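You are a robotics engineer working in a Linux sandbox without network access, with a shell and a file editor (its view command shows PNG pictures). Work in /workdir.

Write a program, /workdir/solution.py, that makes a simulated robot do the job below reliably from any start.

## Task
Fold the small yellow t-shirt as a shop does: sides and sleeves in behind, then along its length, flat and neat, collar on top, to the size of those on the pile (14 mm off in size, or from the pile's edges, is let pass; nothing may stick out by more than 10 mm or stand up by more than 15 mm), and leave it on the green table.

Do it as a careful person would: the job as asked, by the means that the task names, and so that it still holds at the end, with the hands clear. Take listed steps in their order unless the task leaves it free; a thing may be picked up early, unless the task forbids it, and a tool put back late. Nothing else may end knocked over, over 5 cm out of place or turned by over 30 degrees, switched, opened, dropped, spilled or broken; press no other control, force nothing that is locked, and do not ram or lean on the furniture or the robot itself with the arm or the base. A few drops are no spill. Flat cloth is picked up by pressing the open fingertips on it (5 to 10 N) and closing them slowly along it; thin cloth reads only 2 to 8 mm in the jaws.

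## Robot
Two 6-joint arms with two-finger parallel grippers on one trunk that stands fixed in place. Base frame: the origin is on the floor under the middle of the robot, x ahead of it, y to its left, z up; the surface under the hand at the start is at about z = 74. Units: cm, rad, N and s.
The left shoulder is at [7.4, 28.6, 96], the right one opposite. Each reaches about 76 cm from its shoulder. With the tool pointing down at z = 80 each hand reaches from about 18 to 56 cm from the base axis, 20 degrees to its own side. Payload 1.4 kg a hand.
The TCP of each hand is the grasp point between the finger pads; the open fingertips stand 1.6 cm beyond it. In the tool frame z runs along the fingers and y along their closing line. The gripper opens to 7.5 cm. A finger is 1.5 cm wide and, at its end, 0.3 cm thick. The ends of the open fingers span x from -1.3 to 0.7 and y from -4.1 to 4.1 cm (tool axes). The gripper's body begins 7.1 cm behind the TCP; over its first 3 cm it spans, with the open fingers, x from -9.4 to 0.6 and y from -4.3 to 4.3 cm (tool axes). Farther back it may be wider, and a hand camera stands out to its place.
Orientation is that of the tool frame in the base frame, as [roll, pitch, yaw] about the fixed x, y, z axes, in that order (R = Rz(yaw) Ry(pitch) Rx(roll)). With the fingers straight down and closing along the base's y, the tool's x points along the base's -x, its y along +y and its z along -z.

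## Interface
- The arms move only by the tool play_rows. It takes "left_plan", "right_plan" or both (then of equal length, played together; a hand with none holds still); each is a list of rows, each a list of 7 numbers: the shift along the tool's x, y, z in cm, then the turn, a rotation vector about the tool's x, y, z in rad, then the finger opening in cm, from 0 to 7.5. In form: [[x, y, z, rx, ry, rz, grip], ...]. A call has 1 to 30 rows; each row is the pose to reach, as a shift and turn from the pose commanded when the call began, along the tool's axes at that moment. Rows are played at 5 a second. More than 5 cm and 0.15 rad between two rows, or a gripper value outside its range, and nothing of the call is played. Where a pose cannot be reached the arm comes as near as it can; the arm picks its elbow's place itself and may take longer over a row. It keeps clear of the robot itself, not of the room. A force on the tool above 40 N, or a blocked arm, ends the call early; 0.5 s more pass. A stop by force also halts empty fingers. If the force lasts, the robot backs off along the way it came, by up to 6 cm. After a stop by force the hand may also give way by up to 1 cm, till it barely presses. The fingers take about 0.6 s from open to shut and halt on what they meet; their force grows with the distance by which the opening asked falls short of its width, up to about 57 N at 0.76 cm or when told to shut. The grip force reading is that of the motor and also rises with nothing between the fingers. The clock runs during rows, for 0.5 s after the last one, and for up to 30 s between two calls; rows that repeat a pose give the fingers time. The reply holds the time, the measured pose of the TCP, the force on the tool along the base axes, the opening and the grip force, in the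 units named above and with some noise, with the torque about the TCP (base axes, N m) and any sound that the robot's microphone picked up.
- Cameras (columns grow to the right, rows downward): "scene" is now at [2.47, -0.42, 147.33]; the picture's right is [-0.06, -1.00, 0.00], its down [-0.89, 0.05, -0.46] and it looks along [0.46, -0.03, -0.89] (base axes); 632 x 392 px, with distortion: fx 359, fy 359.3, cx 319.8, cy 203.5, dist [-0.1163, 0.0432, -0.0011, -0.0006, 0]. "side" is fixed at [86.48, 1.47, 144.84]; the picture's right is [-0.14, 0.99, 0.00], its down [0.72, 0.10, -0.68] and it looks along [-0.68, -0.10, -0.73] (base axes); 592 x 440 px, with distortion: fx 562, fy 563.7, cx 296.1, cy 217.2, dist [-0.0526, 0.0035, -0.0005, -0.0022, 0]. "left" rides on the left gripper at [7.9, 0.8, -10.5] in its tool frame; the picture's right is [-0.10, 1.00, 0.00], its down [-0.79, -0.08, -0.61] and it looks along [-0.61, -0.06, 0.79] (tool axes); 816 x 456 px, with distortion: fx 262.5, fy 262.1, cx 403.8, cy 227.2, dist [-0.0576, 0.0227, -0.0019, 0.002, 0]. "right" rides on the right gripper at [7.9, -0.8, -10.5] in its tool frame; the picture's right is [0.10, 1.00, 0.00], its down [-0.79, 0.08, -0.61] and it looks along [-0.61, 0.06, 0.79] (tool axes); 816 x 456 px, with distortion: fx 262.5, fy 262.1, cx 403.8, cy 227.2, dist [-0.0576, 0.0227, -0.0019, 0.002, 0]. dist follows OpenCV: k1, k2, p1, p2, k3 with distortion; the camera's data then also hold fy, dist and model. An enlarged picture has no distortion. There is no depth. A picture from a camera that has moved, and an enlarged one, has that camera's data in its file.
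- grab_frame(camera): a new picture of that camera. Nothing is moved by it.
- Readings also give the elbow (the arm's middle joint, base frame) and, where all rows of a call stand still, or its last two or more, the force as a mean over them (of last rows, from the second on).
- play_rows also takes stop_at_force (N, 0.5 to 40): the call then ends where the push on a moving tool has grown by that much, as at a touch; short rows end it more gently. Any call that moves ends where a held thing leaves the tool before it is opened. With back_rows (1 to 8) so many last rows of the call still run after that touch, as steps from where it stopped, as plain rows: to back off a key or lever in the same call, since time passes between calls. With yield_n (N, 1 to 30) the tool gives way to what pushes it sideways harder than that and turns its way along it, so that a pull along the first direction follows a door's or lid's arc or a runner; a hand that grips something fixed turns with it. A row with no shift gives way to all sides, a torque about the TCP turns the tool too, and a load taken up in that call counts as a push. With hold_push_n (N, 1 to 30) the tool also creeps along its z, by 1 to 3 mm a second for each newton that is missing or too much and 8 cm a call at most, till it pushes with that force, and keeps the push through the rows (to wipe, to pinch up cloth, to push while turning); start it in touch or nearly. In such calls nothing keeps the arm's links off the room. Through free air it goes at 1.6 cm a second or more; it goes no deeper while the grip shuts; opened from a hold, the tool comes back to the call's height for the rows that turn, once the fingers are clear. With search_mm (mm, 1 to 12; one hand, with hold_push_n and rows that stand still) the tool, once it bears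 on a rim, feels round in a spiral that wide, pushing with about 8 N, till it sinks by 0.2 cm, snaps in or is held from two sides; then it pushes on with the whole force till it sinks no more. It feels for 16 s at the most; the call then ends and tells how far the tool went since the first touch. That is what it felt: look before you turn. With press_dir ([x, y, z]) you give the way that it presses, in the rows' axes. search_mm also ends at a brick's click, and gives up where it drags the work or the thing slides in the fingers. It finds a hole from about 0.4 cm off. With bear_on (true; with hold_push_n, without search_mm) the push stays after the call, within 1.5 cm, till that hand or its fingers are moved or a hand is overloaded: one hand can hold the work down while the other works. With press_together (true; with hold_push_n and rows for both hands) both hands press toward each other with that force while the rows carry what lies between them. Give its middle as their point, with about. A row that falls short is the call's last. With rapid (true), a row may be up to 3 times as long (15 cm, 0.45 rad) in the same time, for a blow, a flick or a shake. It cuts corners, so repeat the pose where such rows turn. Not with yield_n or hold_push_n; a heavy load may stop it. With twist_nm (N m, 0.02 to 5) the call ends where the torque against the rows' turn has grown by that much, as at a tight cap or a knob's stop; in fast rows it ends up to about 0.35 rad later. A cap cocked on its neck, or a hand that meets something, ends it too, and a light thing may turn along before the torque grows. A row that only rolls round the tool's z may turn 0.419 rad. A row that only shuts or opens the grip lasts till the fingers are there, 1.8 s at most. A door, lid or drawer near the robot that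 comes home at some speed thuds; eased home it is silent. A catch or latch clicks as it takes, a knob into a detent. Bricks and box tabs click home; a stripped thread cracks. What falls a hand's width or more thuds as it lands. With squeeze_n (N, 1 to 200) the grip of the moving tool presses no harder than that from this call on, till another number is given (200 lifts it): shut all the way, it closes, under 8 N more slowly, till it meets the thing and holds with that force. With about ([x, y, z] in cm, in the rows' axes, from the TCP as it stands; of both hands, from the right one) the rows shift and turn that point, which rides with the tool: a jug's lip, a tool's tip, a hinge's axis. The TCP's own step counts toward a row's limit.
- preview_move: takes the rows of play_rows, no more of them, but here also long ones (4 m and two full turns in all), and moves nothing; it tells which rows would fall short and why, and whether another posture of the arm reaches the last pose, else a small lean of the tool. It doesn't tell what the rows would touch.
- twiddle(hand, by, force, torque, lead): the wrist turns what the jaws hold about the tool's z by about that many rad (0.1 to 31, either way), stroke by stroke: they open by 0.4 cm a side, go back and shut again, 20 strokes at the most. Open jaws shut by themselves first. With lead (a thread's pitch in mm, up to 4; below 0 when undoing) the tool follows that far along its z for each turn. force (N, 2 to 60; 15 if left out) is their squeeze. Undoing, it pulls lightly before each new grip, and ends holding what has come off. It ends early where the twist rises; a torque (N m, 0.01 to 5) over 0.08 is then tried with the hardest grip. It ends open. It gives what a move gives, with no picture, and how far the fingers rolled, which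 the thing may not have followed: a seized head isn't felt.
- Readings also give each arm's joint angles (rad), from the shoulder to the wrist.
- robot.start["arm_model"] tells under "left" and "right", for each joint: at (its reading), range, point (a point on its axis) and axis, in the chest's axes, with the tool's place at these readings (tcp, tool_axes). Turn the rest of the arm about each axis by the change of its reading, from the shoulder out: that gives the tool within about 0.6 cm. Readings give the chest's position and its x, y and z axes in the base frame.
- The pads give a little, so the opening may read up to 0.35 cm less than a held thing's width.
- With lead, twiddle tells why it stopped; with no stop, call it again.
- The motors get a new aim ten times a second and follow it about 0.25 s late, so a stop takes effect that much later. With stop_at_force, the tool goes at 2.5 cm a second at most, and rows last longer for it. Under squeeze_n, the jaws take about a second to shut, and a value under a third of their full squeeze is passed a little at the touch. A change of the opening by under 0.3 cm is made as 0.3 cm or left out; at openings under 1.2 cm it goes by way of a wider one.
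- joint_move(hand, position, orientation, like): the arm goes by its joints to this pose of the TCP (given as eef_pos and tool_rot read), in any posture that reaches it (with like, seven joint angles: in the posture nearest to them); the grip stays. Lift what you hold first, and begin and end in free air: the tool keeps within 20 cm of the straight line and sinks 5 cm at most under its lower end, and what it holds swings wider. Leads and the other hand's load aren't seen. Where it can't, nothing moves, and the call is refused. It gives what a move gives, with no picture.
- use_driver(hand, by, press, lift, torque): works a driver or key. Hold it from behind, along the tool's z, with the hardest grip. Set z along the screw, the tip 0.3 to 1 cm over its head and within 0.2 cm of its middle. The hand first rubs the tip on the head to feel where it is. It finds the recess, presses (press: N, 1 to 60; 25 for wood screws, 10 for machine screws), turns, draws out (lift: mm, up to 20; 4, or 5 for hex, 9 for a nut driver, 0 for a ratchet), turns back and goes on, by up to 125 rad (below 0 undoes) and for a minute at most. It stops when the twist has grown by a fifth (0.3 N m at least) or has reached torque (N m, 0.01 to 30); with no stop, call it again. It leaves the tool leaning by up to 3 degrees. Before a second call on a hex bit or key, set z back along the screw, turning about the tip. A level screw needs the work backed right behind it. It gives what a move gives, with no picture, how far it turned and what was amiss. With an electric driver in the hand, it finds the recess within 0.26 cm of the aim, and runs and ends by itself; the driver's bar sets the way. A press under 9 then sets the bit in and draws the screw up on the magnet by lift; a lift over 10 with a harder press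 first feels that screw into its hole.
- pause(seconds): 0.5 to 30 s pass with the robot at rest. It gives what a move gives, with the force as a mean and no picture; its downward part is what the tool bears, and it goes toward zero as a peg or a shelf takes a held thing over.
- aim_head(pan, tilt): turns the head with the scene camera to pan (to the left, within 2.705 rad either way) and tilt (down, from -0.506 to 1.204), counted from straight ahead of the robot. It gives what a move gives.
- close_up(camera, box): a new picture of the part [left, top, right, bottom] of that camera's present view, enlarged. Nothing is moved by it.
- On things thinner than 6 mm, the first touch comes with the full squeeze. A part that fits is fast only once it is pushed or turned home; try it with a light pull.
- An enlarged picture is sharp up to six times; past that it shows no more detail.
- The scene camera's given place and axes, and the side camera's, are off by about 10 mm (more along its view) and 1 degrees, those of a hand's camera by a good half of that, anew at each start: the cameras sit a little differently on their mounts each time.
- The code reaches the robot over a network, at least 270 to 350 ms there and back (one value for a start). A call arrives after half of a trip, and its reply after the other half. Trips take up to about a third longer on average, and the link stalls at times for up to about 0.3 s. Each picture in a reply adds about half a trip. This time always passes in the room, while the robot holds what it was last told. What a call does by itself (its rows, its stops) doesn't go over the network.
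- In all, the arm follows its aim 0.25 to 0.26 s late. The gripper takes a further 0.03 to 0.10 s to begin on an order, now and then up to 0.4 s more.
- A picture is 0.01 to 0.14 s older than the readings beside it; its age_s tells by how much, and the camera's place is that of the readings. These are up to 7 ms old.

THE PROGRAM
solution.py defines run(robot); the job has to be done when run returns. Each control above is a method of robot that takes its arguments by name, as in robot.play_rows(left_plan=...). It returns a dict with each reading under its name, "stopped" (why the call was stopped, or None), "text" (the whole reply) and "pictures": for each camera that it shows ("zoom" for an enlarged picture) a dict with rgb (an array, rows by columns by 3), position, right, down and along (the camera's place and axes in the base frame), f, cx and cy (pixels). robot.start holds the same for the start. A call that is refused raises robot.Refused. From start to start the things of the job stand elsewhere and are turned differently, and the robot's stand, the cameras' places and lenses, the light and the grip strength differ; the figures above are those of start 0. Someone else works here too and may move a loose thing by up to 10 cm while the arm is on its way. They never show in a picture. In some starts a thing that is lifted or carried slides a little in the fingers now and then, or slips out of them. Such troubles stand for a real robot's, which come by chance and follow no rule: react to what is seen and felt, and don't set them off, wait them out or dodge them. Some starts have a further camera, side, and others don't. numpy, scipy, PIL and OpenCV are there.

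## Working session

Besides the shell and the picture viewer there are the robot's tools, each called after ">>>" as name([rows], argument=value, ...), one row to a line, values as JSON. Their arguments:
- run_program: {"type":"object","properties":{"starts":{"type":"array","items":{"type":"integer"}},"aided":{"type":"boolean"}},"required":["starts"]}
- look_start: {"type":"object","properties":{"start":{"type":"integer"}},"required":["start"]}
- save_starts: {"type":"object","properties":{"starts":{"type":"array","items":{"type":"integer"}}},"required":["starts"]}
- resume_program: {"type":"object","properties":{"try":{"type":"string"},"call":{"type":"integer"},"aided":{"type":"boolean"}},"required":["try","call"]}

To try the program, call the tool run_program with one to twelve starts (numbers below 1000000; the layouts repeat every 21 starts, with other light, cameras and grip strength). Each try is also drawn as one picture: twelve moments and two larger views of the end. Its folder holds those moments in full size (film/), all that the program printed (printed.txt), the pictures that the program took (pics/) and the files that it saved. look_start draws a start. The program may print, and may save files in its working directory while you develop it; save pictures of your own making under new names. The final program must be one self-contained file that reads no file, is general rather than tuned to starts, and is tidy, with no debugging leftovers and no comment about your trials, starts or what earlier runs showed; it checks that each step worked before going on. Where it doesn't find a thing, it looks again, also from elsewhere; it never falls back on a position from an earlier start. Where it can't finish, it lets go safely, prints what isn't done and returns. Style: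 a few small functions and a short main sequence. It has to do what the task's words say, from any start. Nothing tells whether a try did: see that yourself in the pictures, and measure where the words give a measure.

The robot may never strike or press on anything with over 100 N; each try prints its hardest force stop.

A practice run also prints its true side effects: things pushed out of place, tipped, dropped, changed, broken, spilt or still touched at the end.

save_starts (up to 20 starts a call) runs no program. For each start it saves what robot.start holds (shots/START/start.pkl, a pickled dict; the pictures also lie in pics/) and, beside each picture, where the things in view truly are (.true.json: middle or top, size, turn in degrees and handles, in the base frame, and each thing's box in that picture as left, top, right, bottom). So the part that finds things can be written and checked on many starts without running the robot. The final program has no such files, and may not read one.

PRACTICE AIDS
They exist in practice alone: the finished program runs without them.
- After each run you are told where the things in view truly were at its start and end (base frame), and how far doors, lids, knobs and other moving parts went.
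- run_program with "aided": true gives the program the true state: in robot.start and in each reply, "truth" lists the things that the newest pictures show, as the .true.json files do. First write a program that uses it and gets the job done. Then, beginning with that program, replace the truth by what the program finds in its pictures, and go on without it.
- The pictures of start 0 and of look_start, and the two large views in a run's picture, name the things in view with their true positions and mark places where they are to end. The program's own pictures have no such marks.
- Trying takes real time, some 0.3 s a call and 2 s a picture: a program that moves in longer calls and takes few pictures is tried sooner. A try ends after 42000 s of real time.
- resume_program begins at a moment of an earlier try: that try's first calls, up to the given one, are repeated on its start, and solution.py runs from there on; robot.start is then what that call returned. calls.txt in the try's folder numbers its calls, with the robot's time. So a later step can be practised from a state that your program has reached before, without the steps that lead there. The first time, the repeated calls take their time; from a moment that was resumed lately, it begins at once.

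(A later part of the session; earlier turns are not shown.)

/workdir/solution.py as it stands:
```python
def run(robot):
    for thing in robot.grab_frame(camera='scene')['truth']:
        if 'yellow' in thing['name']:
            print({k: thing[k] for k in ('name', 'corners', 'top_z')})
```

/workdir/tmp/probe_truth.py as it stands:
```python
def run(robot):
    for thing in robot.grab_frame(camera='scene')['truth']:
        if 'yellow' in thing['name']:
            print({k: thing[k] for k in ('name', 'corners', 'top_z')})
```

>>> resume_program(try="041_start1127", call=161, aided=true)

```text
start 1127: the program ran to its end; ended at 284 s after 1 calls; force stops 0; side effects: none; picture: runs/042_start1127/film.png
truly, at the start (base frame, cm): green table top [64.0, -15.0, 74.0], turned -90.0 degrees; small yellow t-shirt middle [57.0, -6.2, 74.2], its own corners (two of the hem, then the upper outer ends) [[37.3, -17.5, 74.2], [40.5, 9.3, 74.5], [68.1, 13.5, 74.3], [63.2, -28.0, 74.3]], the middle of its top edge [72.9, -8.1, 74.2], 100% lying open; folded teal t-shirt middle [45.5, -41.8, 77.0], turned -121.0 degrees
truly, at the end (base frame, cm): green table top [64.0, -15.0, 74.0], turned -90.0 degrees; small yellow t-shirt middle [46.0, -3.2, 75.1], its own corners (two of the hem, then the upper outer ends) [[37.6, -9.3, 74.7], [36.9, 0.8, 75.2], [46.2, -3.4, 74.5], [44.3, 1.1, 75.7]], the middle of its top edge [38.1, -3.6, 74.6], 30% lying open; folded teal t-shirt middle [45.5, -41.8, 77.0], turned -121.0 degrees; folded white t-shirt middle [45.7, -42.8, 75.0], turned -124.0 degrees
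{'name': 'small yellow t-shirt', 'corners': [[53.4, 4.5, 74.9], [36.8, 4.8, 74.9], [37.4, -11.5, 74.4], [53.9, -10.6, 75.4]], 'top_z': 76.8}
```

>>> resume_program(try="041_start1115", call=142, aided=true)

```text
start 1115: the program ran to its end; ended at 249 s after 1 calls; force stops 0; side effects: none; picture: runs/043_start1115/film.png
truly, at the start (base frame, cm): green table top [59.0, -30.0, 74.0], turned -90.0 degrees; small yellow t-shirt middle [49.4, -19.2, 74.2], its own corners (two of the hem, then the upper outer ends) [[28.6, -28.0, 74.2], [34.9, -1.8, 74.5], [62.9, -0.9, 74.3], [53.1, -41.6, 74.3]], the middle of its top edge [65.1, -23.0, 74.2], 100% lying open
truly, at the end (base frame, cm): green table top [59.0, -30.0, 74.0], turned -90.0 degrees; small yellow t-shirt middle [41.2, -0.6, 75.2], its own corners (two of the hem, then the upper outer ends) [[31.4, -5.7, 74.7], [32.1, 5.3, 74.6], [43.9, -0.6, 74.5], [39.7, 2.9, 75.9]], the middle of its top edge [34.1, -1.7, 75.1], 29% lying open; folded teal t-shirt middle [40.6, -57.6, 77.0], turned -125.0 degrees; folded white t-shirt middle [40.7, -58.4, 75.0], turned -127.0 degrees
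{'name': 'small yellow t-shirt', 'corners': [[48.1, 6.6, 76.2], [31.4, 7.1, 74.3], [31.2, -7.6, 75.2], [48.9, -7.7, 75.1]], 'top_z': 77.0}
```

>>> resume_program(try="041_start1124", call=160, aided=true)

```text
start 1124: the program ran to its end; ended at 275 s after 1 calls; force stops 0; side effects: none; picture: runs/044_start1124/film.png
truly, at the start (base frame, cm): green table top [69.0, -30.0, 74.0], turned -90.0 degrees; small yellow t-shirt middle [55.9, -21.4, 74.2], its own corners (two of the hem, then the upper outer ends) [[40.6, -38.1, 74.2], [35.5, -11.7, 74.5], [60.6, 0.8, 74.3], [68.5, -40.3, 74.3]], the middle of its top edge [71.7, -18.4, 74.2], 100% lying open; folded teal t-shirt middle [47.9, -51.8, 77.0], turned -85.0 degrees; folded white t-shirt middle [49.1, -52.3, 75.0], turned -87.0 degrees
truly, at the end (base frame, cm): green table top [69.0, -30.0, 74.0], turned -90.0 degrees; small yellow t-shirt middle [46.3, 2.4, 75.3], its own corners (two of the hem, then the upper outer ends) [[36.8, 0.4, 74.7], [37.2, 6.3, 74.6], [46.6, 2.1, 74.5], [47.0, 4.2, 75.0]], the middle of its top edge [38.3, 1.4, 74.9], 28% lying open; folded teal t-shirt middle [47.9, -51.8, 77.0], turned -85.0 degrees; folded white t-shirt middle [49.1, -52.3, 75.0], turned -87.0 degrees
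{'name': 'small yellow t-shirt', 'corners': [[37.0, 10.3, 74.3], [36.5, -4.3, 74.2], [53.4, -4.9, 74.6], [53.1, 9.3, 76.6]], 'top_z': 77.2}
```

```bash
cd /workdir && cp tmp/solution_041.py solution.py && cmp solution.py runs/041_start1115/solution.py && echo restored
```

```text
restored
```

```bash
cd /workdir && cmp solution.py tmp/solution_041.py && cp tmp/probe_truth.py solution.py
```

```text
(no output)
```

>>> resume_program(try="041_start1118", call=140, aided=true)

```text
start 1118: the program ran to its end; ended at 244 s after 1 calls; force stops 0; side effects: none; picture: runs/045_start1118/film.png
truly, at the start (base frame, cm): green table top [69.0, -30.0, 74.0], turned -90.0 degrees; small yellow t-shirt middle [57.2, -22.2, 74.2], its own corners (two of the hem, then the upper outer ends) [[40.0, -37.0, 74.2], [38.0, -10.1, 74.5], [64.3, -0.7, 74.3], [67.5, -42.4, 74.3]], the middle of its top edge [73.2, -21.0, 74.2], 100% lying open; folded teal t-shirt middle [49.2, -58.6, 77.0], turned -105.0 degrees
truly, at the end (base frame, cm): green table top [69.0, -30.0, 74.0], turned -90.0 degrees; small yellow t-shirt middle [45.0, 0.5, 75.1], its own corners (two of the hem, then the upper outer ends) [[35.0, -2.8, 75.7], [35.8, 3.7, 74.7], [48.5, 1.9, 74.5], [43.8, 4.2, 76.1]], the middle of its top edge [37.6, -0.5, 74.7], 29% lying open; folded teal t-shirt middle [49.2, -58.6, 77.0], turned -105.0 degrees; folded white t-shirt middle [49.7, -60.4, 75.0], turned -107.0 degrees
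{'name': 'small yellow t-shirt', 'corners': [[51.8, 7.6, 76.4], [35.5, 8.4, 74.2], [35.2, -7.2, 74.2], [52.5, -6.6, 75.6]], 'top_z': 77.0}
```

>>> resume_program(try="041_start1119", call=158, aided=true)

```text
start 1119: the program ran to its end; ended at 286 s after 1 calls; force stops 0; side effects: none; picture: runs/046_start1119/film.png
truly, at the start (base frame, cm): green table top [69.0, -30.0, 74.0], turned -90.0 degrees; small yellow t-shirt middle [57.9, -21.1, 74.2], its own corners (two of the hem, then the upper outer ends) [[43.3, -38.4, 74.2], [37.2, -12.2, 74.5], [61.7, 1.2, 74.3], [71.3, -39.5, 74.3]], the middle of its top edge [73.6, -17.4, 74.2], 100% lying open; folded teal t-shirt middle [48.0, -54.6, 77.0], turned -101.0 degrees
truly, at the end (base frame, cm): green table top [69.0, -30.0, 74.0], turned -90.0 degrees; small yellow t-shirt middle [45.8, 2.1, 75.1], its own corners (two of the hem, then the upper outer ends) [[36.4, 0.9, 75.1], [37.1, 7.6, 75.4], [46.7, 0.7, 74.5], [43.9, 4.7, 75.1]], the middle of its top edge [38.2, 1.4, 75.0], 30% lying open; folded teal t-shirt middle [48.0, -54.6, 77.0], turned -101.0 degrees; folded white t-shirt middle [48.6, -56.3, 75.0], turned -104.0 degrees
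{'name': 'small yellow t-shirt', 'corners': [[37.4, 11.2, 74.2], [35.6, -4.3, 74.2], [52.4, -6.1, 75.8], [53.8, 9.2, 75.0]], 'top_z': 76.9}
```

>>> resume_program(try="041_start1121", call=141, aided=true)

```text
start 1121: the program ran to its end; ended at 244 s after 1 calls; force stops 0; side effects: none; picture: runs/047_start1121/film.png
truly, at the start (base frame, cm): green table top [59.0, -30.0, 74.0], turned -90.0 degrees; small yellow t-shirt middle [47.7, -20.6, 74.2], its own corners (two of the hem, then the upper outer ends) [[27.5, -30.9, 74.2], [31.8, -4.4, 74.5], [59.7, -1.3, 74.3], [53.0, -42.6, 74.3]], the middle of its top edge [63.5, -23.1, 74.2], 100% lying open; folded teal t-shirt middle [39.5, -60.0, 77.0], turned -57.0 degrees; folded white t-shirt middle [40.5, -60.1, 75.0], turned -60.0 degrees
truly, at the end (base frame, cm): green table top [59.0, -30.0, 74.0], turned -90.0 degrees; small yellow t-shirt middle [43.5, -1.8, 75.2], its own corners (two of the hem, then the upper outer ends) [[33.2, -4.0, 75.1], [34.3, 4.1, 74.7], [45.1, -3.6, 74.5], [42.3, 2.6, 76.2]], the middle of its top edge [36.4, -1.3, 74.6], 28% lying open; folded teal t-shirt middle [39.5, -60.0, 77.0], turned -57.0 degrees; folded white t-shirt middle [40.5, -60.1, 75.0], turned -60.0 degrees
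{'name': 'small yellow t-shirt', 'corners': [[34.1, 5.9, 75.2], [33.2, -8.9, 75.2], [50.5, -9.8, 75.7], [51.2, 4.6, 75.4]], 'top_z': 77.2}
```

>>> resume_program(try="041_start1125", call=154, aided=true)

```text
start 1125: the program ran to its end; ended at 281 s after 1 calls; force stops 0; side effects: none; picture: runs/048_start1125/film.png
truly, at the start (base frame, cm): green table top [64.0, -20.0, 74.0], turned -90.0 degrees; small yellow t-shirt middle [53.0, -6.7, 74.2], its own corners (two of the hem, then the upper outer ends) [[34.2, -19.5, 74.2], [35.3, 7.4, 74.5], [62.5, 13.8, 74.3], [60.9, -27.9, 74.3]], the middle of its top edge [69.0, -7.3, 74.2], 100% lying open
truly, at the end (base frame, cm): green table top [64.0, -20.0, 74.0], turned -90.0 degrees; small yellow t-shirt middle [43.7, -1.3, 75.2], its own corners (two of the hem, then the upper outer ends) [[34.6, -7.3, 74.7], [33.9, 2.9, 75.2], [44.3, -0.4, 74.5], [42.3, 1.0, 75.3]], the middle of its top edge [36.2, -1.5, 74.6], 29% lying open; folded teal t-shirt middle [54.3, -49.9, 77.0], turned -56.0 degrees
{'name': 'small yellow t-shirt', 'corners': [[50.5, 6.6, 74.8], [33.6, 6.1, 75.2], [34.6, -9.8, 75.2], [51.1, -8.5, 76.4]], 'top_z': 77.2}
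```

>>> resume_program(try="041_start1126", call=153, aided=true)

```text
start 1126: the program ran to its end; ended at 271 s after 1 calls; force stops 0; side effects: none; picture: runs/049_start1126/film.png
truly, at the start (base frame, cm): green table top [64.0, -20.0, 74.0], turned -90.0 degrees; small yellow t-shirt middle [54.9, -9.4, 74.2], its own corners (two of the hem, then the upper outer ends) [[35.6, -21.4, 74.2], [37.8, 5.4, 74.5], [65.2, 10.7, 74.3], [62.0, -31.0, 74.3]], the middle of its top edge [70.9, -10.7, 74.2], 100% lying open
truly, at the end (base frame, cm): green table top [64.0, -20.0, 74.0], turned -90.0 degrees; small yellow t-shirt middle [43.1, 0.4, 75.1], its own corners (two of the hem, then the upper outer ends) [[33.1, -3.9, 75.3], [34.2, 6.3, 74.7], [45.1, 0.0, 74.5], [41.6, 3.0, 75.3]], the middle of its top edge [35.4, 0.1, 74.6], 31% lying open
{'name': 'small yellow t-shirt', 'corners': [[34.0, 9.1, 74.8], [33.2, -7.6, 75.1], [50.4, -6.9, 75.8], [50.1, 8.2, 75.4]], 'top_z': 77.3}
```

>>> resume_program(try="041_start1130", call=154, aided=true)

```text
start 1130: the program ran to its end; ended at 271 s after 1 calls; force stops 0; side effects: none; picture: runs/050_start1130/film.png
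truly, at the start (base frame, cm): green table top [64.0, -20.0, 74.0], turned -90.0 degrees; small yellow t-shirt middle [56.2, -8.6, 74.2], its own corners (two of the hem, then the upper outer ends) [[37.4, -21.3, 74.2], [38.6, 5.6, 74.5], [65.8, 11.9, 74.3], [64.0, -29.9, 74.3]], the middle of its top edge [72.2, -9.3, 74.2], 100% lying open; folded teal t-shirt middle [42.1, -50.4, 77.0], turned -87.0 degrees
truly, at the end (base frame, cm): green table top [64.0, -20.0, 74.0], turned -90.0 degrees; small yellow t-shirt middle [42.4, -4.7, 75.2], its own corners (two of the hem, then the upper outer ends) [[33.0, -10.7, 74.7], [33.2, 0.6, 74.7], [45.4, -4.1, 74.9], [42.0, -1.9, 75.8]], the middle of its top edge [35.1, -5.1, 74.6], 29% lying open; folded teal t-shirt middle [42.1, -50.4, 77.0], turned -87.0 degrees; folded white t-shirt middle [43.1, -51.1, 75.0], turned -90.0 degrees
{'name': 'small yellow t-shirt', 'corners': [[49.7, 2.6, 75.7], [32.7, 2.5, 75.2], [32.9, -12.8, 75.1], [50.0, -11.9, 74.6]], 'top_z': 77.1}
```

>>> resume_program(try="041_start1132", call=138, aided=true)

```text
start 1132: the program ran to its end; ended at 245 s after 1 calls; force stops 0; side effects: none; picture: runs/051_start1132/film.png
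truly, at the start (base frame, cm): green table top [59.0, -20.0, 74.0], turned -90.0 degrees; small yellow t-shirt middle [46.1, -10.9, 74.2], its own corners (two of the hem, then the upper outer ends) [[27.8, -24.3, 74.2], [27.9, 2.6, 74.5], [54.9, 10.0, 74.3], [54.8, -31.8, 74.3]], the middle of its top edge [62.1, -11.0, 74.2], 100% lying open
truly, at the end (base frame, cm): green table top [59.0, -20.0, 74.0], turned -90.0 degrees; small yellow t-shirt middle [46.5, -1.0, 75.2], its own corners (two of the hem, then the upper outer ends) [[37.4, -7.3, 74.7], [36.9, 3.9, 74.9], [46.9, -1.0, 74.5], [45.2, 1.9, 75.3]], the middle of its top edge [39.4, -2.2, 74.7], 29% lying open; folded teal t-shirt middle [45.8, -46.3, 77.0], turned -70.0 degrees; folded white t-shirt middle [46.9, -46.2, 75.0], turned -73.0 degrees
{'name': 'small yellow t-shirt', 'corners': [[53.5, 7.1, 74.4], [36.6, 6.7, 75.1], [37.4, -9.2, 75.3], [54.1, -8.2, 76.1]], 'top_z': 77.0}
```

>>> resume_program(try="041_start1117", call=160, aided=true)

```text
start 1117: the program ran to its end; ended at 286 s after 1 calls; force stops 0; side effects: none; picture: runs/052_start1117/film.png
truly, at the start (base frame, cm): green table top [64.0, -30.0, 74.0], turned -90.0 degrees; small yellow t-shirt middle [49.0, -21.6, 74.2], its own corners (two of the hem, then the upper outer ends) [[32.2, -36.8, 74.2], [29.5, -10.1, 74.5], [55.5, 0.1, 74.3], [59.8, -41.5, 74.3]], the middle of its top edge [65.0, -19.9, 74.2], 100% lying open
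truly, at the end (base frame, cm): green table top [64.0, -30.0, 74.0], turned -90.0 degrees; small yellow t-shirt middle [43.5, -3.4, 75.2], its own corners (two of the hem, then the upper outer ends) [[33.8, -8.0, 74.7], [34.6, 2.1, 75.2], [45.0, -1.3, 74.5], [44.4, -2.8, 75.7]], the middle of its top edge [35.3, -3.2, 74.6], 30% lying open; folded teal t-shirt middle [46.0, -59.9, 77.0], turned -71.0 degrees; folded white t-shirt middle [47.1, -59.9, 75.0], turned -74.0 degrees
{'name': 'small yellow t-shirt', 'corners': [[34.9, 6.0, 74.7], [33.6, -10.8, 75.1], [50.2, -11.8, 75.1], [51.6, 3.7, 75.2]], 'top_z': 77.3}
```

```bash
cd /workdir && cp tmp/solution_041.py solution.py && cmp solution.py runs/041_start1115/solution.py && echo restored
```

```text
restored
```

```bash
cd /workdir && cmp solution.py runs/041_start1132/solution.py && echo "identical to the tested program" && python3 -m py_compile solution.py && echo "leftovers: $(grep -cE 'truth|dev_|#DEV|open\(|imwrite|pickle' solution.py)" && awk 'length>120' solution.py | wc -l && grep -E '^(import|from) ' solution.py && cat runs/041_start*/printed.txt | sort | uniq -c
```

```text
identical to the tested program
leftovers: 0
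0
import cv2
import numpy as np
from scipy.ndimage import median_filter
from scipy.optimize import least_squares
from scipy.spatial import cKDTree
from scipy.spatial.transform import Rotation as Rot
      1 Folded to 16.6 x 16.5 cm.
      1 Folded to 16.7 x 17.0 cm.
      1 Folded to 17.0 x 16.2 cm.
      1 Folded to 17.1 x 16.3 cm.
      2 Folded to 17.2 x 16.7 cm.
      1 Folded to 17.2 x 17.0 cm.
      1 Folded to 17.3 x 15.9 cm.
      1 Folded to 17.4 x 16.2 cm.
      1 Folded to 17.4 x 17.1 cm.
      1 Folded to 17.5 x 16.3 cm.
      1 Not done: the shirt is folded, but to 17.2 x 17.9 cm, not to the size of the pile.
```

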